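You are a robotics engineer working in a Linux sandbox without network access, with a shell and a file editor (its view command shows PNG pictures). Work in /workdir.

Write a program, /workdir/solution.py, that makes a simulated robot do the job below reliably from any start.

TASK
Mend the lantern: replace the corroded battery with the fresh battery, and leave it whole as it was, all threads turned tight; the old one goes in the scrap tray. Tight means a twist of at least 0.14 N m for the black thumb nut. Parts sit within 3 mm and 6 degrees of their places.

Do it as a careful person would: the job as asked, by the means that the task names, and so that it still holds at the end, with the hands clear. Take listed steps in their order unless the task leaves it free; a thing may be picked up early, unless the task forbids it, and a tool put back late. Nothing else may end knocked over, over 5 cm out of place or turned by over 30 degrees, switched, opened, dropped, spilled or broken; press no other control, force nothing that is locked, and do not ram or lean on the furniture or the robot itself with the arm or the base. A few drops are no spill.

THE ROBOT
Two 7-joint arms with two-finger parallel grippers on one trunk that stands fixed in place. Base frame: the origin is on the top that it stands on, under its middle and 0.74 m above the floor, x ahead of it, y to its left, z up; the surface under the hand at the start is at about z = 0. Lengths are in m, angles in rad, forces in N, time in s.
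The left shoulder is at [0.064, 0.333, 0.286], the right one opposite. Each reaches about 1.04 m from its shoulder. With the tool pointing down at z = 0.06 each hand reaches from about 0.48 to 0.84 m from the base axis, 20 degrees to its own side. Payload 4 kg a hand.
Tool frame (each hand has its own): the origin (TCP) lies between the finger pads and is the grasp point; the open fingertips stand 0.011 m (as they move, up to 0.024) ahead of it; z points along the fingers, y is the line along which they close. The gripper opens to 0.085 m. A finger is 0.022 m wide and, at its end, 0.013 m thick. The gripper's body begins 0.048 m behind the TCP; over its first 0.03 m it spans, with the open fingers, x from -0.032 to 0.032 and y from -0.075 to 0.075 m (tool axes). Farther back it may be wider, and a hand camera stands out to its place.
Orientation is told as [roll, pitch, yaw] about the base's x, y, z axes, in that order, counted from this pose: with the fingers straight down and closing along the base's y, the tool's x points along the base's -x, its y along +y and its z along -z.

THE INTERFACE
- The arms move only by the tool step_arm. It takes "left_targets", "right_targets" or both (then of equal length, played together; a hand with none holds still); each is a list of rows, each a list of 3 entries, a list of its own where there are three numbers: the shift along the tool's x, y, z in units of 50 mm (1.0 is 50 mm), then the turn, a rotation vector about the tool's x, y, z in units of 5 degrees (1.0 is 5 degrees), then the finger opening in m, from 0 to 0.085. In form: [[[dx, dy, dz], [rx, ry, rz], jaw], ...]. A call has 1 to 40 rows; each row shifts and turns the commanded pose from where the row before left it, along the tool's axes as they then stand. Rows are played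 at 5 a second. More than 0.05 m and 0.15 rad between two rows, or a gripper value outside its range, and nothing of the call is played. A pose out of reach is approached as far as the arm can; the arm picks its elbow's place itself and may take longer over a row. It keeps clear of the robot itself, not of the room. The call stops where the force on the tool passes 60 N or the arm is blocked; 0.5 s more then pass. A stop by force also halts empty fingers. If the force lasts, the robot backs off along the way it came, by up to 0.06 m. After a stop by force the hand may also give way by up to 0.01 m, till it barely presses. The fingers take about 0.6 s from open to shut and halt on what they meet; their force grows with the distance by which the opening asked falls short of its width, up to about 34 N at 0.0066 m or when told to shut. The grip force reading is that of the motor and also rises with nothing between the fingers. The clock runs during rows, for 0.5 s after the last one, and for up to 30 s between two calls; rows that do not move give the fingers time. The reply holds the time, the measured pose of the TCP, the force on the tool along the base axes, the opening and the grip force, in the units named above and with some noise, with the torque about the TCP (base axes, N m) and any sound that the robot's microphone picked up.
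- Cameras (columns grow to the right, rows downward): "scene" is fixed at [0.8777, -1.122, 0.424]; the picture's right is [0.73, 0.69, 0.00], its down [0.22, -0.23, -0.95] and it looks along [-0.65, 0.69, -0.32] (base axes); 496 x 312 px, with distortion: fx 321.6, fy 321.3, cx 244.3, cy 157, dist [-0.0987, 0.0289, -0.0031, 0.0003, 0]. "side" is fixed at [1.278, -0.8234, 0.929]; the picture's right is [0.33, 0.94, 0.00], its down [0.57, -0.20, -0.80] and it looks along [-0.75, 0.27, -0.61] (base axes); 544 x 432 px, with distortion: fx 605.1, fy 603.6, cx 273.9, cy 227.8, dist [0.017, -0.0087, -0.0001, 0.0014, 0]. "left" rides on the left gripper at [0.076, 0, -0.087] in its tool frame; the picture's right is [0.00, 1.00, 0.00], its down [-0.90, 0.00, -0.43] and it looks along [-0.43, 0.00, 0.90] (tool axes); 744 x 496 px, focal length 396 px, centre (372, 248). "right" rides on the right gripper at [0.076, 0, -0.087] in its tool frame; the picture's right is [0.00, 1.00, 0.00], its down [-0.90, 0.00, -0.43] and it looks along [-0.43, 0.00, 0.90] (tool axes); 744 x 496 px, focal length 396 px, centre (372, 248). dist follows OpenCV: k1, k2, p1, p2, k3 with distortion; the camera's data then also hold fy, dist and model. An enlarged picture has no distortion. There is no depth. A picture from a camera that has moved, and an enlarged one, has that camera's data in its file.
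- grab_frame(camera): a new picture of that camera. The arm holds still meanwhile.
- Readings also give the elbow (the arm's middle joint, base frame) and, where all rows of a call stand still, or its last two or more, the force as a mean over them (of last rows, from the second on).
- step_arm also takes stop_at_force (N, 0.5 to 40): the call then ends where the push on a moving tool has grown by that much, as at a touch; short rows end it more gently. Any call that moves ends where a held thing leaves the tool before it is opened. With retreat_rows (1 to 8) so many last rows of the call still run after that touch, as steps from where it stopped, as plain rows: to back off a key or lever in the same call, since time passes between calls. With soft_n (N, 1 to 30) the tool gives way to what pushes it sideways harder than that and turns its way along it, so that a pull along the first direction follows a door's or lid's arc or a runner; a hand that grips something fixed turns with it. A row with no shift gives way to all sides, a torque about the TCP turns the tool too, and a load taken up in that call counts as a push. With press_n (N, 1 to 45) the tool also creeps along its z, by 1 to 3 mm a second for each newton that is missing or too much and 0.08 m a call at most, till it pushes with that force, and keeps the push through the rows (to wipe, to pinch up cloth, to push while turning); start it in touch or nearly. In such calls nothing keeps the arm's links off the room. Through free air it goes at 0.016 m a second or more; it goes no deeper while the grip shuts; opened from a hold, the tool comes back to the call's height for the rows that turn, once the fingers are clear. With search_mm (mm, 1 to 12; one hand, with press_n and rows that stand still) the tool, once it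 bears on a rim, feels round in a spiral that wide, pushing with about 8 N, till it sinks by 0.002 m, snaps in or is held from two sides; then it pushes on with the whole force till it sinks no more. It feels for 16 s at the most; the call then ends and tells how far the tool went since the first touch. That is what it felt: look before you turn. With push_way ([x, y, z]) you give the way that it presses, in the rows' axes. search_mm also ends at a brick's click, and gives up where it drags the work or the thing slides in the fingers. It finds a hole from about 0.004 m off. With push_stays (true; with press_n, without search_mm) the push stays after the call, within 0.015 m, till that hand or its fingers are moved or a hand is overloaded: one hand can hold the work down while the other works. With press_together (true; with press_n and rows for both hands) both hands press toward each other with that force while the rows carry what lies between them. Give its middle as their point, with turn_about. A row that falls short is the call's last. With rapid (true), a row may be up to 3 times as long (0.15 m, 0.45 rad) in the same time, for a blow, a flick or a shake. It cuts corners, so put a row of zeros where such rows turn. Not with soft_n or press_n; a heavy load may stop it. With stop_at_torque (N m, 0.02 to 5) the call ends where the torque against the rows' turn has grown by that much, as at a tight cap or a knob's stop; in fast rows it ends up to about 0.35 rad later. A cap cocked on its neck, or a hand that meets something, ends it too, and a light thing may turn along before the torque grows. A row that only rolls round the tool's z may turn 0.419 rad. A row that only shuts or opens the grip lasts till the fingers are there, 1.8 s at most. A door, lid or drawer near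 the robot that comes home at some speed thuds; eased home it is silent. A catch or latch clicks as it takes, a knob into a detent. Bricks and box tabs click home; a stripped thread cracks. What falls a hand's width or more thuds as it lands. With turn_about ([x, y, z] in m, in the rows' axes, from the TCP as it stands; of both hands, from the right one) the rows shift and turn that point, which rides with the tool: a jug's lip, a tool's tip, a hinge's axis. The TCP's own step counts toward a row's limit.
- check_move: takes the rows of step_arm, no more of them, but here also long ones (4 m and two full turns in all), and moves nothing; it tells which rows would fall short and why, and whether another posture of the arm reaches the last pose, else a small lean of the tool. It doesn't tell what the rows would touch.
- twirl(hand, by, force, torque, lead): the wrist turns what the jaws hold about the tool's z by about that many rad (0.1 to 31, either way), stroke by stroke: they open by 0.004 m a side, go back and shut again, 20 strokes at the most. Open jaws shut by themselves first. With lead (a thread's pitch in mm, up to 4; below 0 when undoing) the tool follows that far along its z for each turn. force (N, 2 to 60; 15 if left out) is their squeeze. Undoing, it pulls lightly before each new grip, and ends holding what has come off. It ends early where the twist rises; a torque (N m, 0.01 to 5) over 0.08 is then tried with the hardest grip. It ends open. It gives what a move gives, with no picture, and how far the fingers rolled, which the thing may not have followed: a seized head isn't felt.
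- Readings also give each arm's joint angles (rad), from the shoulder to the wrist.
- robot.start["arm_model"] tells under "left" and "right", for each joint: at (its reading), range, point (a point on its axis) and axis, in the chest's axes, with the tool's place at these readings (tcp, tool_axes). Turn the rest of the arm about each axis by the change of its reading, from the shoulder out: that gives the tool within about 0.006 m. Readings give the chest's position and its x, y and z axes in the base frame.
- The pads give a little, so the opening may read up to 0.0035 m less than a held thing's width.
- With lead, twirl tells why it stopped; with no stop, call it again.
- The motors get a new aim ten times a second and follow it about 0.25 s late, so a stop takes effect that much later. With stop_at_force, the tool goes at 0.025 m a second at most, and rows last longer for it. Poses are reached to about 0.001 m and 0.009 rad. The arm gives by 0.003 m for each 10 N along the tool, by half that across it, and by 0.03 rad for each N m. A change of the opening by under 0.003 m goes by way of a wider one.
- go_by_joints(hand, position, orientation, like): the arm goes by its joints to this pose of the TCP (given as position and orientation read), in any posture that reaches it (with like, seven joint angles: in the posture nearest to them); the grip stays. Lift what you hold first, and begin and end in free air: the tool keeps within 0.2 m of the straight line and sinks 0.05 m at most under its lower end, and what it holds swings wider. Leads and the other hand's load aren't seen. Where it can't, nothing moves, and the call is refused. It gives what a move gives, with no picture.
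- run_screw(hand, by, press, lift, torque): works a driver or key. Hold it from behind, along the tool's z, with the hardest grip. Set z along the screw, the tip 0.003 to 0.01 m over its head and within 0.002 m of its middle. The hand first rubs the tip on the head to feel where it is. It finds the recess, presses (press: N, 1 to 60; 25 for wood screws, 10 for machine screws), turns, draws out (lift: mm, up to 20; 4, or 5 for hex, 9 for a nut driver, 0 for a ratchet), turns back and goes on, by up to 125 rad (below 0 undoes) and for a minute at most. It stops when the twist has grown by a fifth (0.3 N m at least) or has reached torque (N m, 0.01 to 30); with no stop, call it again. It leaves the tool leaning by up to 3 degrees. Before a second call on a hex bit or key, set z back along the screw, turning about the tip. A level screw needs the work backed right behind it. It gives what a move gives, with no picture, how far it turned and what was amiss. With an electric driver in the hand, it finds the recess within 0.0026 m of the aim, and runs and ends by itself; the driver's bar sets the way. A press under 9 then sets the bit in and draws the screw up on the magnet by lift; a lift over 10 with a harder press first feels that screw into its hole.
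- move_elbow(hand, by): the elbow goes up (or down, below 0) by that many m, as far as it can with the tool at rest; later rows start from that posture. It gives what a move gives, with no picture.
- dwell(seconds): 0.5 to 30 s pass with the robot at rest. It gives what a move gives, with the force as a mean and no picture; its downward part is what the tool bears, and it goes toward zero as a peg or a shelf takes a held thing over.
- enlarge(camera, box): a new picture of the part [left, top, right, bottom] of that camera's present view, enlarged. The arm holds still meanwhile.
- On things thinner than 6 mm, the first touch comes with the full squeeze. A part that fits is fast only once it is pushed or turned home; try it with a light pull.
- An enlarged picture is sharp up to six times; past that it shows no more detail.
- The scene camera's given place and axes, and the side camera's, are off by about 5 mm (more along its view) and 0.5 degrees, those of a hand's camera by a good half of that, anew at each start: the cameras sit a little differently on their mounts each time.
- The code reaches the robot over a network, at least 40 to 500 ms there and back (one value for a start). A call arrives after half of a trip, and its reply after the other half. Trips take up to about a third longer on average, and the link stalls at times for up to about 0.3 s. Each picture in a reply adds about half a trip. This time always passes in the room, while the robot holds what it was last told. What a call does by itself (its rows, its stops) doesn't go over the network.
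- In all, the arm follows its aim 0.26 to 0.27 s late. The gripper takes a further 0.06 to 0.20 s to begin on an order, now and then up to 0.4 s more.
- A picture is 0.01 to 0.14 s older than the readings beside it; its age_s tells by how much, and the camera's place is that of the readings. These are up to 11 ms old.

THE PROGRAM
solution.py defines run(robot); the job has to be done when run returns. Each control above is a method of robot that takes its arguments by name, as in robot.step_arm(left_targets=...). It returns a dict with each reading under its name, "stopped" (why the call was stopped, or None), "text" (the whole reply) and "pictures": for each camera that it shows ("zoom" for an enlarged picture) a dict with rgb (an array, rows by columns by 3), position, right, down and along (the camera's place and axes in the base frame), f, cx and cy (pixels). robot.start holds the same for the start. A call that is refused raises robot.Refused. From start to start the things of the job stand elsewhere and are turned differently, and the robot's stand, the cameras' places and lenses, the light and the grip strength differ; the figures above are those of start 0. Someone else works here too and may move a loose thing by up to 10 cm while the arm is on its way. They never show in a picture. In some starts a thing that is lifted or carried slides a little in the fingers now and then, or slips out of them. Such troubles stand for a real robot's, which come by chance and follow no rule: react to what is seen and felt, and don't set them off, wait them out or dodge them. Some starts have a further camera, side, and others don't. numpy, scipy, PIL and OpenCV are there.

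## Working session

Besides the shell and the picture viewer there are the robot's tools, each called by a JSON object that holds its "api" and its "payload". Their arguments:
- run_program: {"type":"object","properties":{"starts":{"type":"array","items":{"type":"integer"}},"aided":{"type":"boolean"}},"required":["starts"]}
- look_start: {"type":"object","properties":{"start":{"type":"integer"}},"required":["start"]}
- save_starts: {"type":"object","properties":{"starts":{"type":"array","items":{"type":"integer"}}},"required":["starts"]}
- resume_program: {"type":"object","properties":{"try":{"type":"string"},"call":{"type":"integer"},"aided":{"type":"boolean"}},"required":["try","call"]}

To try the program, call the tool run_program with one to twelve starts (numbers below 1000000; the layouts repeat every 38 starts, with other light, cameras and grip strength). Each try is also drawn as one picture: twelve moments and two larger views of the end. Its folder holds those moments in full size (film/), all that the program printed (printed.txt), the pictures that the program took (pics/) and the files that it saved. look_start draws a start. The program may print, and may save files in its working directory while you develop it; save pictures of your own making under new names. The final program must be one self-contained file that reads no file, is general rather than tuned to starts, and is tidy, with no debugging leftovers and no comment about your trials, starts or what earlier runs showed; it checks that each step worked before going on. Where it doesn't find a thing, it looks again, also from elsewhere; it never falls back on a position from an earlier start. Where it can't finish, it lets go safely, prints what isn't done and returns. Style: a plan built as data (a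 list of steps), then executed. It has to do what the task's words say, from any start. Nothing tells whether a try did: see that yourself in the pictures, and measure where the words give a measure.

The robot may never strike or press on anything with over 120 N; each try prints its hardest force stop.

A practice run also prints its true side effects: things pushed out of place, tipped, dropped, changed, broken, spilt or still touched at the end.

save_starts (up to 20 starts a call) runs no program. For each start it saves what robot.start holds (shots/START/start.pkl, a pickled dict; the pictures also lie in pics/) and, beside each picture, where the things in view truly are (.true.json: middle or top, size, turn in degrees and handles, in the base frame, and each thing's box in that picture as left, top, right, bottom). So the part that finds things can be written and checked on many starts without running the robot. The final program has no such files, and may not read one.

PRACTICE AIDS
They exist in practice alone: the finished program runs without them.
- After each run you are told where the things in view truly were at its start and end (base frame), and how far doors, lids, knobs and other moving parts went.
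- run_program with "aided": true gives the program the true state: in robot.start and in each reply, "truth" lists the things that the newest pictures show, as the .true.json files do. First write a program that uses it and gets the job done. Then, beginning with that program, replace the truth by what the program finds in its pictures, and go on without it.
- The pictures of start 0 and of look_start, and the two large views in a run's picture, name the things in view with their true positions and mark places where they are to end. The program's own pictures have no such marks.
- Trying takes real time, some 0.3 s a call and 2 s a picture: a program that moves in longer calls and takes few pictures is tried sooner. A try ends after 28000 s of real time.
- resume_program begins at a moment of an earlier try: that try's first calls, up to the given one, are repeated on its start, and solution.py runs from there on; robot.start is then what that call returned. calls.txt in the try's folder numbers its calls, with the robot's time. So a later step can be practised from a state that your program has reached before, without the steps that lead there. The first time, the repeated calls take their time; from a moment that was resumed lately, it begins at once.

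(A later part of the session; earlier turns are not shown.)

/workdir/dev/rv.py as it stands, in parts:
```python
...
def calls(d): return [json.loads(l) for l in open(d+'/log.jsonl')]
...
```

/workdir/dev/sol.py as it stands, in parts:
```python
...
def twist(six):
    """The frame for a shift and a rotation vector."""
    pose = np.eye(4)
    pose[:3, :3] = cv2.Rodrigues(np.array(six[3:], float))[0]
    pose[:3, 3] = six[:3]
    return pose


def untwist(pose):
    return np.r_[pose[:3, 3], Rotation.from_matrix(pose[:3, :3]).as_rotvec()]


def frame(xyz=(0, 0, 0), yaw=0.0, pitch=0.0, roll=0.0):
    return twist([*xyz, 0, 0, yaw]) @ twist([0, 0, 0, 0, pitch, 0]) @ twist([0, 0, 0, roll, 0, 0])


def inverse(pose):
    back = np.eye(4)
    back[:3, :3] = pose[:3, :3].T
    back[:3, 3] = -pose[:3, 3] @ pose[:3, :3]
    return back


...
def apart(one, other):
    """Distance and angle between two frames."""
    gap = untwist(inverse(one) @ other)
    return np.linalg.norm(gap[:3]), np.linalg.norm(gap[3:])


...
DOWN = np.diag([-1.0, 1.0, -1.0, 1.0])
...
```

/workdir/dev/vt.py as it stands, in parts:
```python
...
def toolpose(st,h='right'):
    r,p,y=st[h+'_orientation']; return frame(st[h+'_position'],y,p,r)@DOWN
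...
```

{"api": "run_program", "payload": {"starts": [0,17,8], "aided": true}}

```text
start 0: the program ran to its end; ended at 283 s after 103 calls; force stops 0; side effects: ln hood is still touched; ln thumb nut0 is still touched; picture: runs/022_start0/film.png
truly, at the start (base frame, m): red lantern body middle [0.278, -0.412, 0.08], turned -118.0 degrees; fresh battery middle [0.553, -0.535, 0.024], turned 24.0 degrees; white lamp deck middle [0.278, -0.412, 0.101], turned -118.0 degrees; clear lantern globe middle [0.278, -0.412, 0.107], turned -118.0 degrees; red lantern hood middle [0.278, -0.412, 0.159], turned -118.0 degrees; black thumb nut middle [0.308, -0.356, 0.161], turned -118.0 degrees; black thumb nut middle [0.248, -0.468, 0.161], turned -118.0 degrees; scrap top [0.467, -0.662, 0.004], turned -46.0 degrees; leaflet middle [0.443, -0.074, 0.133], turned -29.0 degrees; scrap tray middle [0.467, -0.662, 0.016], turned -46.0 degrees
truly, at the end (base frame, m): red lantern body middle [0.41, -0.394, 0.148], turned 169.0 degrees; fresh battery middle [0.553, -0.535, 0.024], turned 24.0 degrees; white lamp deck middle [0.407, -0.394, 0.169], turned 170.0 degrees; clear lantern globe middle [0.406, -0.393, 0.175], turned 169.0 degrees; red lantern hood middle [0.405, -0.393, 0.227], turned 169.0 degrees; black thumb nut middle [0.467, -0.404, 0.234], turned -56.0 degrees; black thumb nut middle [0.342, -0.381, 0.225], turned 169.0 degrees; scrap top [0.467, -0.662, 0.004], turned -46.0 degrees; scrap tray middle [0.467, -0.662, 0.016], turned -46.0 degrees; leaflet middle [0.443, -0.074, 0.133], turned -29.0 degrees
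take off the first nut: the hand was stopped on its way
take off the first nut: the hand was stopped on its way
take off the first nut: the hand was stopped on its way
take off the first nut: the hand was stopped on its way
take off the first nut: the hand was stopped on its way
Not done: take off the first nut; take off the second nut; take off the hood; take off the globe; take off the deck; see which way the battery lies; take out the bar; scrap the corroded battery; put in the fresh battery; put back the bar; put back the deck; put back the globe; put back the hood; screw on the second nut; screw on the first nut; tighten the first nut; tighten the second nut; return the lantern to its place; take the hands away
sim 283 real 406 cpu 60 calls 103 pics 28

start 17: the program ran to its end; ended at 499 s after 160 calls; force stops 1, the hardest at 98 N; side effects: none; picture: runs/022_start17/film.png
truly, at the start (base frame, m): red lantern body middle [0.264, -0.267, 0.08], turned -1.0 degrees; fresh battery middle [0.143, -0.431, 0.024], turned -157.0 degrees; white lamp deck middle [0.264, -0.267, 0.101], turned -1.0 degrees; clear lantern globe middle [0.264, -0.267, 0.107], turned -1.0 degrees; red lantern hood middle [0.264, -0.267, 0.159], turned -1.0 degrees; black thumb nut middle [0.2, -0.266, 0.161], turned -1.0 degrees; black thumb nut middle [0.328, -0.268, 0.161], turned -1.0 degrees; scrap top [0.435, -0.503, 0.004], turned -125.0 degrees; scrap tray middle [0.435, -0.503, 0.016], turned -125.0 degrees; leaflet middle [0.585, -0.225, 0.133], turned -32.0 degrees
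truly, at the end (base frame, m): red lantern body middle [0.512, -0.312, 0.08], turned -116.0 degrees; fresh battery middle [0.143, -0.431, 0.024], turned -157.0 degrees; white lamp deck middle [0.513, -0.313, 0.101], turned -116.0 degrees; clear lantern globe middle [0.513, -0.313, 0.107], turned -118.0 degrees; red lantern hood middle [0.512, -0.312, 0.159], turned -116.0 degrees; black thumb nut middle [0.54, -0.254, 0.161], turned -116.0 degrees; black thumb nut middle [0.484, -0.37, 0.162], turned 79.0 degrees; scrap top [0.435, -0.503, 0.004], turned -125.0 degrees; leaflet middle [0.648, -0.169, 0.133], turned -39.0 degrees
find the things on it: the tray is not to be seen
take off the first nut: the hand was stopped on its way
take off the first nut: the hand was stopped on its way
take off the first nut: the hand was stopped on its way
take off the first nut: the arm was stopped on its way
take off the second nut: the second nut was not where it had been
take off the second nut: no hand gets at the second nut
take off the second nut: no hand gets at the second nut
take off the second nut: no hand gets at the second nut
take off the second nut: no hand gets at the second nut
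Not done: take off the second nut; take off the hood; take off the globe; take off the deck; see which way the battery lies; take out the bar; scrap the corroded battery; put in the fresh battery; put back the bar; put back the deck; put back the globe; put back the hood; screw on the second nut; screw on the first nut; tighten the first nut; tighten the second nut; return the lantern to its place; take the hands away
sim 499 real 601 cpu 141 calls 160 pics 41

start 8: the program ran to its end; ended at 295 s after 107 calls; force stops 1, the hardest at 64 N; side effects: ln hood is still touched; ln thumb nut0 is still touched; picture: runs/022_start8/film.png
truly, at the start (base frame, m): red lantern body middle [0.283, -0.36, 0.08], turned -81.0 degrees; fresh battery middle [0.167, -0.161, 0.024], turned -171.0 degrees; white lamp deck middle [0.283, -0.36, 0.101], turned -81.0 degrees; clear lantern globe middle [0.283, -0.36, 0.107], turned -81.0 degrees; red lantern hood middle [0.283, -0.36, 0.159], turned -81.0 degrees; black thumb nut middle [0.273, -0.297, 0.161], turned -81.0 degrees; black thumb nut middle [0.293, -0.424, 0.161], turned -81.0 degrees; scrap top [0.364, -0.592, 0.004], turned -63.0 degrees; leaflet middle [0.49, -0.122, 0.133], turned -36.0 degrees; scrap tray middle [0.364, -0.592, 0.016], turned -63.0 degrees
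truly, at the end (base frame, m): red lantern body middle [0.43, -0.318, 0.149], turned -169.0 degrees; fresh battery middle [0.167, -0.161, 0.024], turned -171.0 degrees; white lamp deck middle [0.429, -0.318, 0.171], turned -169.0 degrees; clear lantern globe middle [0.429, -0.318, 0.177], turned -169.0 degrees; red lantern hood middle [0.428, -0.317, 0.229], turned -169.0 degrees; black thumb nut middle [0.491, -0.305, 0.233], turned 5.0 degrees; black thumb nut middle [0.365, -0.329, 0.229], turned -169.0 degrees; scrap top [0.364, -0.592, 0.004], turned -63.0 degrees; leaflet middle [0.49, -0.122, 0.133], turned -36.0 degrees; scrap tray middle [0.364, -0.592, 0.016], turned -63.0 degrees
take off the first nut: the hand was stopped on its way
take off the first nut: the hand was stopped on its way
take off the first nut: the hand was stopped on its way
take off the first nut: the hand was stopped on its way
take off the first nut: the hand was stopped on its way
Not done: take off the first nut; take off the second nut; take off the hood; take off the globe; take off the deck; see which way the battery lies; take out the bar; scrap the corroded battery; put in the fresh battery; put back the bar; put back the deck; put back the globe; put back the hood; screw on the second nut; screw on the first nut; tighten the first nut; tighten the second nut; return the lantern to its place; take the hands away
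sim 295 real 426 cpu 71 calls 107 pics 28
```

```bash
cd /workdir; cat /tmp/top.txt; grep -v search runs/022_start0/log.txt | sed -n 20,130p | cut -c1-210
```

```text
top - 11:16:41 up  3:11,  0 users,  load average: 0.85, 0.87, 0.98
Tasks: 82 total, 2 running, 80 sleep, 0 d-sleep, 0 stopped, 0 zombie
%Cpu(s): 26.2 us,  4.8 sy,  0.0 ni, 69.0 id,  0.0 wa,  0.0 hi,  0.0 si,  0.0 st 
MiB Mem :   3987.3 total,   3360.9 free,    556.6 used,    289.7 buff/cache     
MiB Swap:      0.0 total,      0.0 free,      0.0 used.   3430.6 avail Mem 

  PID USER      PR  NI    VIRT    RES    SHR S  %CPU  %MEM     TIME+ COMMAND
 4172 agent     20   0  428336 121288  51144 R  39.2   3.0   0:57.14 python3.13
 4159 agent     20   0   20140  16420   8736 S   4.9   0.4   0:00.53 python3.13
    1 root      10 -10   71784  16576   9976 S   0.0   0.4   0:39.30 process_a+
    2 root      20   0       0      0      0 S   0.0   0.0   0:00.00 kthreadd
    3 root      20   0       0      0      0 S   0.0   0.0   0:00.00 pool_work+
    4 root       0 -20       0      0      0 I   0.0   0.0   0:00.00 kworker/R+
    5 root       0 -20       0      0      0 I   0.0   0.0   0:00.00 kworker/R+
    6 root       0 -20       0      0      0 I   0.0   0.0   0:00.00 kworker/R+
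  18 t55 grab_ r survey>find>scan>view pic9
==== 2 make room to work on the lantern (call 18)
  19 t89 go_by r make_room>look_at>travel>stow>move>swing (0.2844 -0.6793 0.4063) y1.14 w0.0853 F(0.2 -0.3 -0.5) cpu33.3
  20 t93 go_by r make_room>look_at>travel>stow>move>swing (0.0487 -0.7093 0.3997) y1.54 w0.0853 F(0.5 0.1 0.1)
  21 t100 go_by l make_room>look_at>travel>move>swing (0.2062 -0.2737 0.2716) y-2.38 w0.0851 F(-0.5 -0.5 -0.3)
  22 t100 grab_ l make_room>look_at>view pic10
       sight lantern True BAD 61/174 doubt 0.3 ERR(2.3 0.8 0.0) -0.4F tilt 0/0.0
  23 t112 go_by l make_room>haul>take>reach_for>travel>stow>move>swing (0.2330 0.2114 0.4003) y2.55 w0.0851 F(0.4 0.1 -0.9) cpu4.5
  24 t117 go_by r make_room>haul>take>reach_for>travel>move>swing (0.2802 -0.4107 0.2830) y-2.07 w0.0853 F(-0.3 -0.7 0.4)
  25 t119 step_ r make_room>haul>take>reach_for>grip (0.2802 -0.4109 0.2830) y-2.07 w0.0408 F(0.1 -0.0 -0.2)
  26 t119 grab_ r make_room>haul>take>reach_for>view pic11
       sight lantern True good 135/149 doubt 0.1 ERR(0.1 -0.5 -0.0) -0.2F tilt 0/0.0
  27 t123 step_ r make_room>haul>take>reach_for>go (0.2774 -0.4125 0.2205) y-2.06 w0.0408 F(-0.4 -0.2 0.2)
  28 t123 grab_ r make_room>haul>take>reach_for>view pic12
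       sight lantern True good 146/164 doubt 0.1 ERR(-0.2 -0.8 -0.0) -0.2F tilt 0/0.0
  29 t126 step_ r make_room>haul>take>reach_for>go (0.2781 -0.4127 0.1827) y-2.06 w0.0408 F(0.0 0.2 -0.1)
  30 t126 grab_ r make_room>haul>take>reach_for>view pic13
       sight lantern True good 156/175 doubt 0.0 ERR(-0.2 -1.3 0.0) -0.2F tilt 0/0.0
  31 t128 step_ r make_room>haul>take>reach_for>settle>go (0.2786 -0.4136 0.1828) y-2.07 w0.0408 F(-0.7 0.5 0.6)
  32 t129 step_ r make_room>haul>take>reach_for>settle>go (0.2771 -0.4132 0.1833) y-2.06 w0.0408 F(-1.1 0.1 -0.9)
  33 t130 step_ r make_room>haul>take>reach_for>settle>go (0.2777 -0.4138 0.1829) y-2.07 w0.0408 F(-1.2 0.4 0.5)
  34 t132 step_ r make_room>haul>take>grip (0.2774 -0.4137 0.1829) y-2.07 w0.0139 F(-1.2 0.6 0.1)
  35 t133 step_ r make_room>haul>take>go (0.2776 -0.4123 0.1952) y-2.07 w0.0139 F(0.0 -0.4 -10.0)
  36 t133 grab_ r make_room>haul>take>sight_held>view pic14
       held lantern True good 112/125 doubt 0.4 ERR(-0.0 -0.3 0.3) -0.3F tilt 0/0.3 in hand [  2.   -0.2 182.9]
  37 t137 step_ r make_room>haul>go (0.3191 -0.4123 0.1950) y-2.07 w0.0139 F(-1.1 0.2 -10.0)
  38 t138 step_ r make_room>haul>lower>go (0.3198 -0.4119 0.1903) y-2.07 w0.0139 F(0.1 0.0 -9.8)
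  39 t138 grab_ r make_room>haul>lower>sight_held>view pic15
       held lantern True good 108/123 doubt 0.4 ERR(-0.1 -1.7 0.8) -0.3F tilt 0/0.3 in hand [1.500e+00 1.000e-01 1.825e+02]
  40 t140 step_ r make_room>haul>lower>settle>go (0.3203 -0.4111 0.1917) y-2.07 w0.0139 F(0.3 0.4 -9.6)
  41 t141 step_ r make_room>haul>lower>settle>go (0.3182 -0.4109 0.1898) y-2.07 w0.0139 F(0.2 -0.4 -9.5)
  42 t142 step_ r make_room>haul>lower>settle>go (0.3187 -0.4105 0.1899) y-2.07 w0.0138 F(-0.5 -0.6 -9.8)
  43 t143 step_ r make_room>haul>lower>settle>go (0.3200 -0.4119 0.1912) y-2.07 w0.0138 F(0.2 -0.5 -10.2)
  44 t145 step_ r make_room>haul>lower>touch (0.3200 -0.4108 0.1835) y-2.07 w0.0138 F(-0.5 0.3 -10.6) STOP stopped in row 7 (right hand): the force on the tool changed by as much as was asked; the commanded pos
  45 t147 step_ r make_room>haul>release>grip (0.3202 -0.4106 0.1834) y-2.08 w0.0401 F(-0.1 -0.1 -1.3)
  46 t149 step_ r make_room>haul>release>go (0.3195 -0.4114 0.2241) y-2.08 w0.0401 F(0.1 -0.3 0.3)
  47 t152 step_ r make_room>haul>release>go (0.3206 -0.4106 0.2835) y-2.08 w0.0401 F(0.0 0.8 -0.3)
==== 3 true up the hand's camera (call 47)
  48 t163 go_by r calibrate>travel>move>swing (0.2606 -0.3814 0.2601) y0.79 w0.0401 F(-0.2 0.1 -0.6)
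  49 t163 grab_ r calibrate>view pic16
  50 t168 go_by r calibrate>travel>move>swing (0.3501 -0.4118 0.3398) y2.17 w0.0401 F(0.6 -0.1 -0.4)
  51 t168 grab_ r calibrate>view pic17
  52 t174 go_by r calibrate>travel>move>swing (0.3202 -0.4419 0.2598) y-2.85 w0.0401 F(0.0 0.5 -0.2)
  53 t174 grab_ r calibrate>view pic18
  54 t179 go_by r calibrate>travel>move>swing (0.2903 -0.3813 0.3405) y-1.26 w0.0401 F(0.7 -0.8 -0.6)
  55 t179 grab_ r calibrate>view pic19
       sight lantern True BAD 32/189 doubt 0.2 ERR(-0.5 -0.3 -0.0) -0.2F tilt 0/0.0
==== 4 take off the first nut (call 55)
  56 t196 go_by r take_off>take>reach_for>travel>move>swing (0.3517 -0.3544 0.2796) y1.46 w0.0401 F(-1.1 -0.9 -0.4) cpu4.4
  57 t197 step_ r take_off>take>reach_for>grip (0.3516 -0.3544 0.2796) y1.46 w0.0338 F(-0.1 0.0 -0.1)
  58 t197 grab_ r take_off>take>reach_for>view pic20
       sight lantern True good 106/113 doubt 0.1 ERR(-0.7 -0.8 -0.0) -0.5F tilt 0/0.0
       sight first nut True good 26/31 doubt 0.2 ERR(-0.0 -0.3 -0.0) 0.0F tilt 0/0.0
  59 t201 step_ r take_off>take>reach_for>go (0.3516 -0.3551 0.2091) y1.66 w0.0338 F(-0.1 -0.3 0.6)
  60 t201 grab_ r take_off>take>reach_for>view pic21
       sight lantern True BAD 13/155 doubt 0.5 ERR(-0.5 -0.9 -0.0) -0.3F tilt 0/0.0
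       sight first nut True good 30/39 doubt 0.2 ERR(-0.1 0.0 -0.0) 0.0F tilt 0/0.0
  61 t207 step_ r take_off>take>reach_for>settle>go (0.3496 -0.3544 0.2097) y1.96 w0.0338 F(0.1 1.3 -1.0) cpu3.3
  62 t208 step_ r take_off>take>reach_for>settle>go (0.3518 -0.3537 0.2101) y1.96 w0.0338 F(0.8 -0.3 -0.2)
  63 t210 step_ r take_off>take>reach_for>go (0.3504 -0.3539 0.1792) y1.96 w0.0338 F(-0.6 -0.6 -0.3)
  64 t210 grab_ r take_off>take>reach_for>view pic22
       sight lantern True BAD 8/138 doubt 0.3 ERR(-0.5 -0.7 -0.0) -0.3F tilt 0/0.0
       sight first nut True good 35/45 doubt 0.2 ERR(-0.3 0.1 -0.0) 0.0F tilt 0/0.0
  65 t214 step_ r take_off>take>reach_for>settle>go (0.3505 -0.3537 0.1794) y1.97 w0.0338 F(0.4 0.8 0.1) cpu2.7
  66 t216 step_ r take_off>take>reach_for>settle>go (0.3513 -0.3534 0.1790) y1.97 w0.0338 F(0.2 0.7 -1.3)
  67 t217 step_ r take_off>take>reach_for>settle>go (0.3513 -0.3536 0.1777) y1.97 w0.0338 F(-0.2 0.1 0.0)
  68 t218 step_ r take_off>take>reach_for>settle>go (0.3507 -0.3544 0.1802) y1.97 w0.0338 F(0.0 -0.7 0.5)
  69 t220 step_ r take_off>take>grip (0.3509 -0.3543 0.1802) y1.97 w0.0217 F(0.3 0.6 0.0)
  70 t221 step_ r take_off>take>unscrew (0.3510 -0.3543 0.1802) y1.97 w0.0217 F(-1.6 0.3 8.6)
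  71 t224 step_ r take_off>take>unscrew (0.3509 -0.3544 0.1803) y2.77 w0.0217 F(-1.9 0.2 10.1)
  72 t228 step_ r take_off>take>unscrew>on_thread (0.3513 -0.3546 0.1799) y-1.11 w0.0217 F(-1.7 -1.0 5.8)
  73 t229 step_ r take_off>take>unscrew>on_thread (0.3512 -0.3547 0.1799) y-1.11 w0.0217 F(1.6 1.3 0.1)
  74 t230 step_ r take_off>take>unscrew>grip (0.3512 -0.3547 0.1799) y-1.11 w0.0217 F(0.8 0.3 0.1)
  75 t232 step_ r take_off>take>go (0.3512 -0.3537 0.1928) y-1.11 w0.0219 F(0.3 -0.6 -9.4)
  76 t235 step_ r take_off>take>go (0.3505 -0.3557 0.2791) y-1.11 w0.0218 F(0.0 0.1 -9.8)
  77 t235 grab_ r take_off>take>sight_held>view pic23
       held first nut True good 21/31 doubt 0.8 ERR(0.2 -2.7 2.4) 0.0F tilt 25/2.0 in hand [-3.1 -0.5 31.7]
  78 t241 go_by r take_off>set_aside>put>travel>move>swing (0.4622 -0.4054 0.2192) y2.96 w0.0215 F(-0.1 -0.3 -9.9)
  79 t243 go_by r take_off>set_aside>put>travel>move>swing (0.4676 -0.4056 0.1766) y2.95 w0.0215 F(-6.4 2.1 42.8)
  80 t243 grab_ r take_off>set_aside>put>sight_held>view pic24
       held first nut True good 26/30 doubt 0.7 ERR(-1.1 0.0 -1.7) 0.0F tilt 0/1.7 in hand [-2.7  0.5 26.2]
  81 t244 step_ r take_off>set_aside>put>lower>go (0.4682 -0.4060 0.1770) y2.95 w0.0215 F(0.3 0.5 -5.3) STOP stopped in row 2 (right hand): the force on the tool changed by as much as was asked; the commanded p
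!!!! TROUBLE the hand was stopped on its way [('take_off', 1412), ('set_aside', 1286), ('put', 1274), ('lower', 1246), ('go', 615)]
  82 t245 step_ l recover>grip (0.2332 0.2113 0.4002) y2.55 w0.0851 F(-0.1 0.1 -0.1)
  83 t249 step_ r recover (0.4675 -0.4052 0.2490) y2.95 w0.0215 F(0.5 0.7 -10.3)
==== 4 take off the first nut (call 83)
  84 t251 go_by r take_off>set_aside>put>travel>move>swing (0.4688 -0.4052 0.1762) y2.95 w0.0215 F(-2.6 -0.5 41.9)
  85 t251 grab_ r take_off>set_aside>put>sight_held>view pic25
       held first nut True good 27/30 doubt 0.9 ERR(-1.5 -0.3 -1.4) 0.0F tilt 0/2.4 in hand [-2.9  0.4 25.5]
  86 t253 step_ r take_off>set_aside>put>lower>go (0.4687 -0.4051 0.1764) y2.95 w0.0215 F(-0.7 0.0 -4.2) STOP stopped in row 2 (right hand): the force on the tool changed by as much as was asked; the commanded 
!!!! TROUBLE the hand was stopped on its way [('take_off', 1412), ('set_aside', 1286), ('put', 1274), ('lower', 1246), ('go', 615)]
  87 t254 step_ l recover>grip (0.2332 0.2113 0.4002) y2.55 w0.0851 F(0.2 -0.0 0.2)
  88 t258 step_ r recover (0.4689 -0.4041 0.2495) y2.96 w0.0215 F(-0.3 -0.2 -10.4)
==== 4 take off the first nut (call 88)
  89 t260 go_by r take_off>set_aside>put>travel>move>swing (0.4694 -0.4055 0.1762) y2.96 w0.0215 F(-4.0 0.4 41.8)
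  90 t260 grab_ r take_off>set_aside>put>sight_held>view pic26
       held first nut True good 26/29 doubt 0.9 ERR(-1.3 -0.6 -1.2) 0.0F tilt 0/2.2 in hand [-2.6  0.3 25.5]
  91 t261 step_ r take_off>set_aside>put>lower>go (0.4697 -0.4057 0.1763) y2.96 w0.0215 F(-0.6 0.7 -4.9) STOP stopped in row 2 (right hand): the force on the tool changed by as much as was asked; the commanded 
!!!! TROUBLE the hand was stopped on its way [('take_off', 1412), ('set_aside', 1286), ('put', 1274), ('lower', 1246), ('go', 615)]
  92 t262 step_ l recover>grip (0.2332 0.2113 0.4002) y2.55 w0.0851 F(-0.1 0.2 -0.1)
  93 t266 step_ r recover (0.4689 -0.4049 0.2495) y2.96 w0.0215 F(0.9 -0.1 -9.6)
==== 4 take off the first nut (call 93)
  94 t268 go_by r take_off>set_aside>put>travel>move>swing (0.4699 -0.4064 0.1764) y2.96 w0.0215 F(-3.2 -1.6 42.7)
  95 t268 grab_ r take_off>set_aside>put>sight_held>view pic27
       held first nut True good 27/30 doubt 0.9 ERR(-1.8 -0.5 -1.3) 0.0F tilt 0/2.0 in hand [-2.9  0.5 25.8]
  96 t270 step_ r take_off>set_aside>put>lower>go (0.4704 -0.4067 0.1766) y2.96 w0.0215 F(0.2 -0.7 -5.1) STOP stopped in row 2 (right hand): the force on the tool changed by as much as was asked; the commanded 
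!!!! TROUBLE the hand was stopped on its way [('take_off', 1412), ('set_aside', 1286), ('put', 1274), ('lower', 1246), ('go', 615)]
  97 t271 step_ l recover>grip (0.2332 0.2113 0.4002) y2.55 w0.0851 F(-0.1 -0.2 -0.0)
  98 t275 step_ r recover (0.4689 -0.4049 0.2495) y2.96 w0.0215 F(-0.3 0.1 -10.9)
==== 4 take off the first nut (call 98)
  99 t277 go_by r take_off>set_aside>put>travel>move>swing (0.4693 -0.4052 0.1767) y2.96 w0.0215 F(-6.3 -0.5 44.7)
```

```bash
cd /workdir/dev; cat > t4.py <<'EOF'
from rv import *
d=sys.argv[1]; lo,hi=int(sys.argv[2]),int(sys.argv[3])
cmd=None; prev=None
for c in calls('/workdir/runs/'+d):
    r=c['reply']; a=c['args']
    if c['call']=='go_by_joints' and a['hand']=='right':
        ro,p,y=a['orientation']; cmd=frame(a['position'],y,p,ro)@DOWN; prev=toolpose(r)
        if lo<=c['n']<=hi: print(c['n'],'goby err',np.round((prev[:3,3]-cmd[:3,3])*1000,1),np.round(untwist(inverse(cmd)@prev)[3:]*1000))
    if c['call']=='step_arm' and 'right_targets' in a and cmd is not None:
        old=cmd
        for s,w,j in a['right_targets']: cmd=cmd@twist(np.r_[np.array(s)*0.05,np.radians(np.array(w)*5.)])
        m=toolpose(r)
        if lo<=c['n']<=hi: print(c['n'],c['where'][-22:].ljust(22),'dcmd',np.round((cmd[:3,3]-old[:3,3])*1000,1),'dmeas',np.round((m[:3,3]-prev[:3,3])*1000,1),'err',np.round((m[:3,3]-cmd[:3,3])*1000,1),np.round(untwist(inverse(cmd)@m)[3:]*1000),'F',r['right_contact_force'][2],'S'*bool(r['stopped']))
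        prev=m
        if r['stopped'] or 'press_n' in a: cmd=m
EOF
python t4.py 022_start0 24 76; python t4.py 022_start8 24 76
```

```text
24 goby err [-0.1  0.5 -0. ] [-2. -5.  2.]
25 ul>take>reach_for>grip dcmd [0. 0. 0.] dmeas [ 0.  -0.2  0. ] err [-0.1  0.3 -0. ] [-2. -4.  2.] F -0.4 
27 haul>take>reach_for>go dcmd [ -2.1  -1.3 -62. ] dmeas [ -2.8  -1.6 -62.5] err [-0.8 -0.  -0.5] [-4. -1. -0.] F 0.2 
29 haul>take>reach_for>go dcmd [  0.3  -0.2 -37.5] dmeas [  0.7  -0.2 -37.8] err [-0.4  0.  -0.8] [-6.  2. -4.] F -0.1 
31 ke>reach_for>settle>go dcmd [-0.3 -0.6  0.3] dmeas [ 0.5 -0.9  0.1] err [ 0.4 -0.3 -1. ] [3. 0. 3.] F 0.6 
32 ke>reach_for>settle>go dcmd [-0.8  0.3  0.2] dmeas [-1.5  0.4  0.5] err [-0.3 -0.2 -0.7] [-1.  4. -2.] F -0.9 
33 ke>reach_for>settle>go dcmd [ 0.7 -0.1 -0.3] dmeas [ 0.6 -0.6 -0.4] err [-0.4 -0.6 -0.8] [-1. -1.  4.] F 0.5 
34 ke_room>haul>take>grip dcmd [0. 0. 0.] dmeas [-0.3  0.1  0. ] err [-0.7 -0.5 -0.8] [ 1. -1.  4.] F -0.4 
35 make_room>haul>take>go dcmd [-0. -0. 12.] dmeas [ 0.2  1.4 12.3] err [-0.4  0.9 -0.5] [-1. -1.  4.] F -10.0 
37 make_room>haul>go      dcmd [41.8  1.2 -0.3] dmeas [41.5  0.  -0.2] err [-0.8 -0.3 -0.4] [6. 2. 2.] F -10.0 
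38 ake_room>haul>lower>go dcmd [ 0.3  1.  -4.1] dmeas [ 0.7  0.4 -4.7] err [-0.4 -0.9 -1.1] [3. 1. 0.] F -9.8 
40 m>haul>lower>settle>go dcmd [-0.5  0.7  0.2] dmeas [0.5 0.8 1.4] err [ 0.6 -0.8  0.2] [ 0. -2. -1.] F -9.6 
41 m>haul>lower>settle>go dcmd [-1.  -0.1 -1.2] dmeas [-2.1  0.2 -1.9] err [-0.5 -0.5 -0.5] [-5.  5. -2.] F -9.5 
42 m>haul>lower>settle>go dcmd [ 1.1 -0.3  0.7] dmeas [0.5 0.4 0.1] err [-1.1  0.1 -1.1] [ 3.  3. -2.] F -9.8 
43 m>haul>lower>settle>go dcmd [ 0.6 -0.7  0.6] dmeas [ 1.3 -1.4  1.3] err [-0.4 -0.6 -0.4] [ 3. -2. -3.] F -10.2 
44 _room>haul>lower>touch dcmd [  0.   0. -14.] dmeas [ 0.   1.1 -7.7] err [-0.4  0.5  5.9] [ 4. -2. -3.] F -10.6 S
45 room>haul>release>grip dcmd [0. 0. 0.] dmeas [ 0.2  0.2 -0.1] err [ 0.2  0.2 -0.1] [0. 1. 7.] F 0.3 
46 e_room>haul>release>go dcmd [ 0.  0. 40.] dmeas [-0.7 -0.8 40.7] err [-0.5 -0.6  0.6] [0. 1. 7.] F 0.3 
47 e_room>haul>release>go dcmd [ 0.   0.1 60. ] dmeas [ 1.1  0.8 59.4] err [0.6 0.1 0. ] [-3.  1.  5.] F -0.3 
48 goby err [0.  0.1 0.1] [2. 2. 0.]
50 goby err [-0.5 -0.3 -0.2] [ 1. -2. -0.]
52 goby err [-0.4 -0.4 -0.2] [-0. -4. -2.]
54 goby err [-0.3  0.2  0.5] [-2. -2. -2.]
56 goby err [0.3 0.3 0.6] [ 0.  2. -2.]
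57 ff>take>reach_for>grip dcmd [0. 0. 0.] dmeas [-0.1  0.   0. ] err [0.2 0.3 0.6] [ 0.  2. -2.] F 0.1 
59 _off>take>reach_for>go dcmd [ -0.6   0.3 -69.6] dmeas [  0.   -0.7 -70.5] err [ 0.8 -0.7 -0.3] [-0. -2. -1.] F 0.6 
61 ke>reach_for>settle>go dcmd [-0.7  1.1  0.9] dmeas [-2.   0.7  0.6] err [-0.5 -1.1 -0.6] [ 2. -0. -3.] F -1.0 
62 ke>reach_for>settle>go dcmd [1.3 0.4 0.3] dmeas [2.2 0.7 0.4] err [ 0.5 -0.8 -0.5] [ 4.  2. -3.] F -0.2 
63 _off>take>reach_for>go dcmd [ -1.1  -0.3 -31.1] dmeas [ -1.4  -0.2 -30.9] err [ 0.1 -0.8 -0.3] [ 3. -5. -3.] F -0.3 
65 ke>reach_for>settle>go dcmd [ 0.3  0.  -0.2] dmeas [0.1 0.2 0.2] err [-0.1 -0.6  0.1] [-4. -0. -2.] F 0.1 
66 ke>reach_for>settle>go dcmd [ 0.3 -0.2 -0.4] dmeas [ 0.8  0.3 -0.4] err [ 0.4 -0.1  0.1] [-2.  2. -0.] F -1.3 
67 ke>reach_for>settle>go dcmd [-0.6 -0.5 -0. ] dmeas [ 0.  -0.2 -1.3] err [ 1.   0.2 -1.2] [0. 4. 1.] F 0.0 
68 ke>reach_for>settle>go dcmd [-0.5 -0.3  1.3] dmeas [-0.6 -0.8  2.5] err [ 0.9 -0.3  0. ] [-2. -1.  2.] F 0.5 
69 take_off>take>grip     dcmd [0. 0. 0.] dmeas [0.2 0.1 0. ] err [ 1.1 -0.2  0. ] [-2. -1.  2.] F 0.1 
70 take_off>take>unscrew  dcmd [0. 0. 0.] dmeas [0.1 0.  0. ] err [ 1.2 -0.2  0. ] [-2. -1.  4.] F 10.2 
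71 take_off>take>unscrew  dcmd [0. 0. 0.] dmeas [-0.1 -0.1  0.1] err [-0.1 -0.1  0.1] [-0.  2. -3.] F 10.1 
72 take>unscrew>on_thread dcmd [ 0.  -0.   2.4] dmeas [ 0.4 -0.2 -0.4] err [ 0.4 -0.2 -2.8] [-3. -2. -2.] F 5.6 
73 take>unscrew>on_thread dcmd [ 0.  -0.   1.5] dmeas [-0.1 -0.1  0. ] err [ 0.3 -0.3 -4.3] [-3. -2. -2.] F 0.0 
74 _off>take>unscrew>grip dcmd [0. 0. 0.] dmeas [0. 0. 0.] err [ 0.3 -0.3 -4.3] [-3. -2. -2.] F -0.3 
75 take_off>take>go       dcmd [ 0. -0. 12.] dmeas [ 0.   1.  12.9] err [ 0.3  0.7 -3.4] [-3.  1. -2.] F -9.4 
76 take_off>take>go       dcmd [ 0.1 -0.8 87.1] dmeas [-0.7 -2.  86.3] err [-0.6 -0.5 -4.2] [ 6.  2. -1.] F -9.8 
27 goby err [0.1 0.4 0. ] [-3.  1.  3.]
28 goby err [-0.  -0.3  0. ] [-2.  2.  5.]
29 ul>take>reach_for>grip dcmd [0. 0. 0.] dmeas [ 0.1 -0.1  0. ] err [ 0.1 -0.4  0. ] [-2.  2. -2.] F -1.0 
31 haul>take>reach_for>go dcmd [ -0.9  -3.5 -62. ] dmeas [ -1.4  -4.7 -62.6] err [-0.4 -1.6 -0.6] [-2.  0. -2.] F 0.2 
33 ke>reach_for>settle>go dcmd [0.4 1.4 0.6] dmeas [1.  2.3 0.3] err [ 0.3 -0.7 -0.9] [-2. -2. -2.] F 0.5 
34 ke>reach_for>settle>go dcmd [-0.6 -0.9  0.3] dmeas [-0.1 -1.4  0.1] err [ 0.8 -1.2 -1.1] [-2. -4. -1.] F 0.7 
35 haul>take>reach_for>go dcmd [ -0.4   0.4 -37.8] dmeas [ -0.8   1.2 -37.4] err [ 0.5 -0.3 -0.7] [ 1.  0. -1.] F -0.1 
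37 ke>reach_for>settle>go dcmd [ 0.6 -0.5 -0.4] dmeas [ 1.1 -0.7  0.2] err [ 0.9 -0.6 -0.1] [-1. -3. -2.] F -0.1 
38 ke>reach_for>settle>go dcmd [-0.5  0.2 -0.6] dmeas [-1.   0.9  0. ] err [0.4 0.1 0.5] [ 3. -0. -3.] F 0.3 
39 ke>reach_for>settle>go dcmd [ 0.5 -0.7 -0.6] dmeas [ 0.7 -0.8 -1.1] err [ 0.5 -0.   0. ] [ 1. -3. -4.] F -0.8 
40 ke_room>haul>take>grip dcmd [0. 0. 0.] dmeas [0.  0.  0.1] err [ 0.5 -0.   0.1] [ 1. -3. -4.] F -0.2 
41 make_room>haul>take>go dcmd [ 0.  0. 12.] dmeas [-0.2 -0.7 12.4] err [ 0.3 -0.8  0.5] [ 1. -3. -4.] F -10.4 
43 make_room>haul>go      dcmd [41.2  4.6  3.3] dmeas [41.8  5.8  2.7] err [ 0.9  0.5 -0.1] [-2.  1.  3.] F -10.3 
44 ake_room>haul>lower>go dcmd [-0.6 -1.1 -3.4] dmeas [-0.9 -1.5 -4. ] err [ 0.7  0.  -0.7] [ 2. -2.  2.] F -10.5 
46 m>haul>lower>settle>go dcmd [ 0.6 -0.5  0. ] dmeas [ 0.5 -0.5  0.2] err [ 0.5  0.1 -0.5] [ 2.  1. -1.] F -8.9 
47 _room>haul>lower>touch dcmd [ -0.  -0. -14.] dmeas [ -1.   -0.1 -11.1] err [-0.4 -0.   2.4] [ 1. -1.  1.] F -9.0 S
48 room>haul>release>grip dcmd [0. 0. 0.] dmeas [0.1 0.  0. ] err [0.1 0.  0. ] [0. 0. 0.] F 0.4 
49 e_room>haul>release>go dcmd [ 0.  0. 40.] dmeas [ 1.2 -0.4 39.6] err [ 1.3 -0.4 -0.4] [0. 0. 0.] F -0.4 
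50 e_room>haul>release>go dcmd [ 0. -0. 60.] dmeas [-1.1  0.6 61.7] err [0.2 0.2 1.3] [0. 0. 0.] F 0.5 
51 goby err [ 0.2  0.3 -0.5] [-2. -2.  1.]
53 goby err [-0.1  0.5 -0.1] [4. 0. 2.]
55 goby err [ 0.3  0.  -0.2] [2. 0. 1.]
57 goby err [ 0.1 -0.2  0.3] [2. 2. 2.]
59 goby err [-0.2  0.4 -0.4] [-0. -4. -0.]
60 ff>take>reach_for>grip dcmd [0. 0. 0.] dmeas [ 0.  -0.1  0. ] err [-0.2  0.3 -0.4] [ 2. -4. -0.] F -0.5 
62 _off>take>reach_for>go dcmd [  0.3  -0.3 -68.6] dmeas [  0.1   0.  -66.6] err [-0.3  0.6  1.6] [-2.  5. -0.] F 0.6 
64 ke>reach_for>settle>go dcmd [ 0.4  0.1 -2. ] dmeas [ 0.1 -0.3 -2.5] err [-0.6  0.1  1.1] [-2. -4. -2.] F -0.8 
65 ke>reach_for>settle>go dcmd [0.2 0.4 0.5] dmeas [ 0.   0.4 -1.1] err [-0.8  0.1 -0.5] [ 0.  0. -4.] F 1.0 
66 ke>reach_for>settle>go dcmd [0.2 0.  1.6] dmeas [0.7 0.8 2.6] err [-0.4  0.9  0.5] [0. 4. 3.] F -0.4 
67 ke>reach_for>settle>go dcmd [-0.5 -0.8 -1. ] dmeas [-0.8 -1.1 -1.5] err [-0.7  0.5  0. ] [0. 0. 1.] F 0.5 
68 _off>take>reach_for>go dcmd [  0.3   0.3 -30.5] dmeas [  0.    0.3 -30.8] err [-1.1  0.5 -0.3] [ 0. -4. -1.] F 1.1 
70 ke>reach_for>settle>go dcmd [0.6 0.1 0.3] dmeas [ 1.  -0.5  0. ] err [-0.6 -0.2 -0.6] [0. 5. 1.] F 0.7 
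71 ke>reach_for>settle>go dcmd [-0.4  0.6  0.3] dmeas [-1.1  1.3  1.8] err [-1.3  0.5  0.9] [0. 2. 4.] F 0.5 
72 ke>reach_for>settle>go dcmd [ 0.7 -0.7 -1.5] dmeas [ 0.5 -0.7 -2.4] err [-1.5  0.5  0. ] [ 0. -1. -1.] F 0.4 
73 ke>reach_for>settle>go dcmd [0.2 0.  0.9] dmeas [0.1 0.  0.1] err [-1.6  0.4 -0.8] [ 0. -4.  1.] F 0.5 
74 take_off>take>grip     dcmd [0. 0. 0.] dmeas [0.2 0.  0. ] err [-1.4  0.4 -0.8] [ 0. -4.  1.] F 0.2 
75 take_off>take>unscrew  dcmd [0. 0. 0.] dmeas [ 0.   0.1 -0.1] err [-1.4  0.5 -0.9] [ 2. -4.  1.] F 10.8 
76 take_off>take>unscrew  dcmd [0. 0. 0.] dmeas [-0.2 -0.1  0. ] err [-0.2 -0.1  0. ] [-4. -2.  3.] F 5.8 
```

```bash
cd /workdir/dev; cat > t5.py <<'EOF'
from rv import *
S=[];cur=[]
for f in sorted(glob.glob('/workdir/runs/*/log.jsonl')):
    prev=None
    for l in open(f):
        c=json.loads(l); r=c['reply']; a=c['args']
        if 'right_position' not in r: continue
        m=toolpose(r)
        if c['call']=='step_arm' and 'right_targets' in a and prev is not None and not r['stopped'] and not set(a)&{'press_n','soft_n'} and 'out of reach' not in r['text'] and np.linalg.norm(np.array(r['right_contact_force'])-pf)<3:
            T=prev
            for s,w,j in a['right_targets']: T=T@twist(np.r_[np.array(s)*0.05,np.radians(np.array(w)*5.)])
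            d,an=apart(prev,T)
            if d>1e-5 and an<0.05: cur.append(np.r_[(m[:3,3]-T[:3,3])*1000,untwist(inverse(T)@m)[3:]*1000,d*1000])
            elif d>1e-5 or an>1e-5: S.append(cur);cur=[]
        else: S.append(cur);cur=[]
        prev=m; pf=np.array(r['right_contact_force'])
A=np.array([x for s in S for x in s]); print(len(A))
for lo,hi in((0,0.5),(0.5,1),(1,2),(2,5),(5,20),(20,50),(50,500)):
    k=(A[:,6]>lo)&(A[:,6]<=hi); print(lo,hi,k.sum(),np.round(A[k,:6].std(0),2))
for lag in(1,2,3):
    P=np.array([(s[i],s[i+lag]) for s in S for i in range(len(s)-lag) if s[i][6]<10 and s[i+lag][6]<10])
    print(lag,len(P),np.round([np.corrcoef(P[:,0,k],P[:,1,k])[0,1] for k in range(6)],2))
EOF
python t5.py; grep -m3 STOP ../runs/022_start0/log.txt >/dev/null; python - <<'EOF'
import json
for l in open('/workdir/runs/022_start0/log.jsonl'):
    c=json.loads(l)
    if c['n'] in(44,70): print(c['reply']['text'][:700])
EOF
grep -v search ../runs/022_start17/log.txt | grep -n -B3 -A3 "arm was stopped" | cut -c1-250
```

```text
218
0 0.5 6 [0.38 0.49 0.56 4.   1.89 1.47]
0.5 1 22 [0.53 0.47 0.81 3.35 2.97 3.23]
1 2 39 [0.55 0.52 0.57 2.8  3.78 2.77]
2 5 34 [0.48 0.61 0.53 1.59 2.06 1.49]
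5 20 7 [0.43 0.65 0.79 1.72 1.67 1.38]
20 50 37 [0.86 0.83 1.12 1.88 2.   1.17]
50 500 73 [1.69 1.49 1.58 2.36 2.38 1.76]
1 60 [-0.22 -0.19 -0.29 -0.26 -0.47 -0.49]
2 37 [-0.24 -0.13 -0.29 -0.38 -0.15  0.34]
3 27 [ 0.04 -0.09  0.25 -0.24 -0.07 -0.4 ]
time: 145.1
left_position: [0.2332, 0.2113, 0.4002]
left_orientation: [0.003, 0.002, 2.546]
left_contact_force: [0.8, 0.1, 0.5]
left_wrist_torque: [-0.03, -0.01, -0.01]
left_grip_width: 0.0851
left_finger_force: 0.0
left_joint angles: [0.597, -0.251, 0.005, 1.77, -0.002, 1.62, 0.003]
left_elbow: [-0.0215, 0.3928, 0.6942]
right_position: [0.32, -0.4108, 0.1835]
right_orientation: [0.004, -0.01, -2.07]
right_contact_force: [-0.5, 0.3, -10.6]
right_wrist_torque: [0.03, 0.04, 0.0]
right_grip_width: 0.0138
right_finger_force: 31.2
right_joint angles: [-0.325, 0.094, -0.033, 2.215, 0.019, 0.831, 1.353]
right_elbow: [0.0954, -0.3476, 0.707]
right joints allow a turn about the tool's z of: [4.363, -
time: 221.2
left_position: [0.2331, 0.2114, 0.4002]
left_orientation: [0.003, 0.003, 2.546]
left_contact_force: [0.8, -0.2, -0.1]
left_mean force: [-0.19, 0.12, -0.14]
left_wrist_torque: [0.02, 0.02, 0.0]
left_grip_width: 0.0851
left_finger_force: 0.1
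left_joint angles: [0.597, -0.251, 0.005, 1.77, -0.002, 1.62, 0.003]
left_elbow: [-0.0215, 0.3928, 0.6942]
right_position: [0.351, -0.3543, 0.1802]
right_orientation: [0.002, -0.005, 1.965]
right_contact_force: [-1.3, 0.8, 10.2]
right_mean force: [-1.59, 0.34, 8.63]
right_wrist_torque: [0.0, 0.11, 0.02]
right_grip_width: 0.0217
right_finger_force: 33.2
right_joint angles: [-0.262, 0.155, -0.19, 2.161, 0.033, 0.833, -1.126]
right_elbow: [0.1191,
155- 126 t401 step_ r recover (0.4923 -0.3570 0.2246) y3.08 w0.0119 F(0.3 -0.5 1.0) STOP stopped in row 12 (right hand): the held thing left the tool; the commanded pose is now the measured one
156-==== 4 take off the first nut (call 126)
157- 127 t403 go_by r take_off>set_aside>put>travel>move>swing (0.4928 -0.3564 0.2042) y3.08 w0.0125 F(-2.5 -0.3 6.5) STOP stopped (right hand): the force on the tool passed its limit at 98 N (the readings are from after the stop); t
158:!!!! TROUBLE the arm was stopped on its way [('take_off', 1412), ('set_aside', 1286), ('put', 1270), ('travel', 1096), ('move', 1082), ('swing', 632)]
159- 128 t404 step_ l recover>grip (0.2330 0.2115 0.3998) y2.54 w0.0852 F(0.0 -0.1 -0.2) | stops so far: 1, the hardest at 98 N
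160- 129 t406 step_ r recover>grip (0.4932 -0.3561 0.2048) y3.08 w0.0240 F(0.0 -0.4 1.2) | stops so far: 1, the hardest at 98 N
161- 130 t409 step_ r recover (0.4929 -0.3556 0.2471) y3.08 w0.0240 F(0.0 -0.6 -0.8) | stops so far: 1, the hardest at 98 N
```

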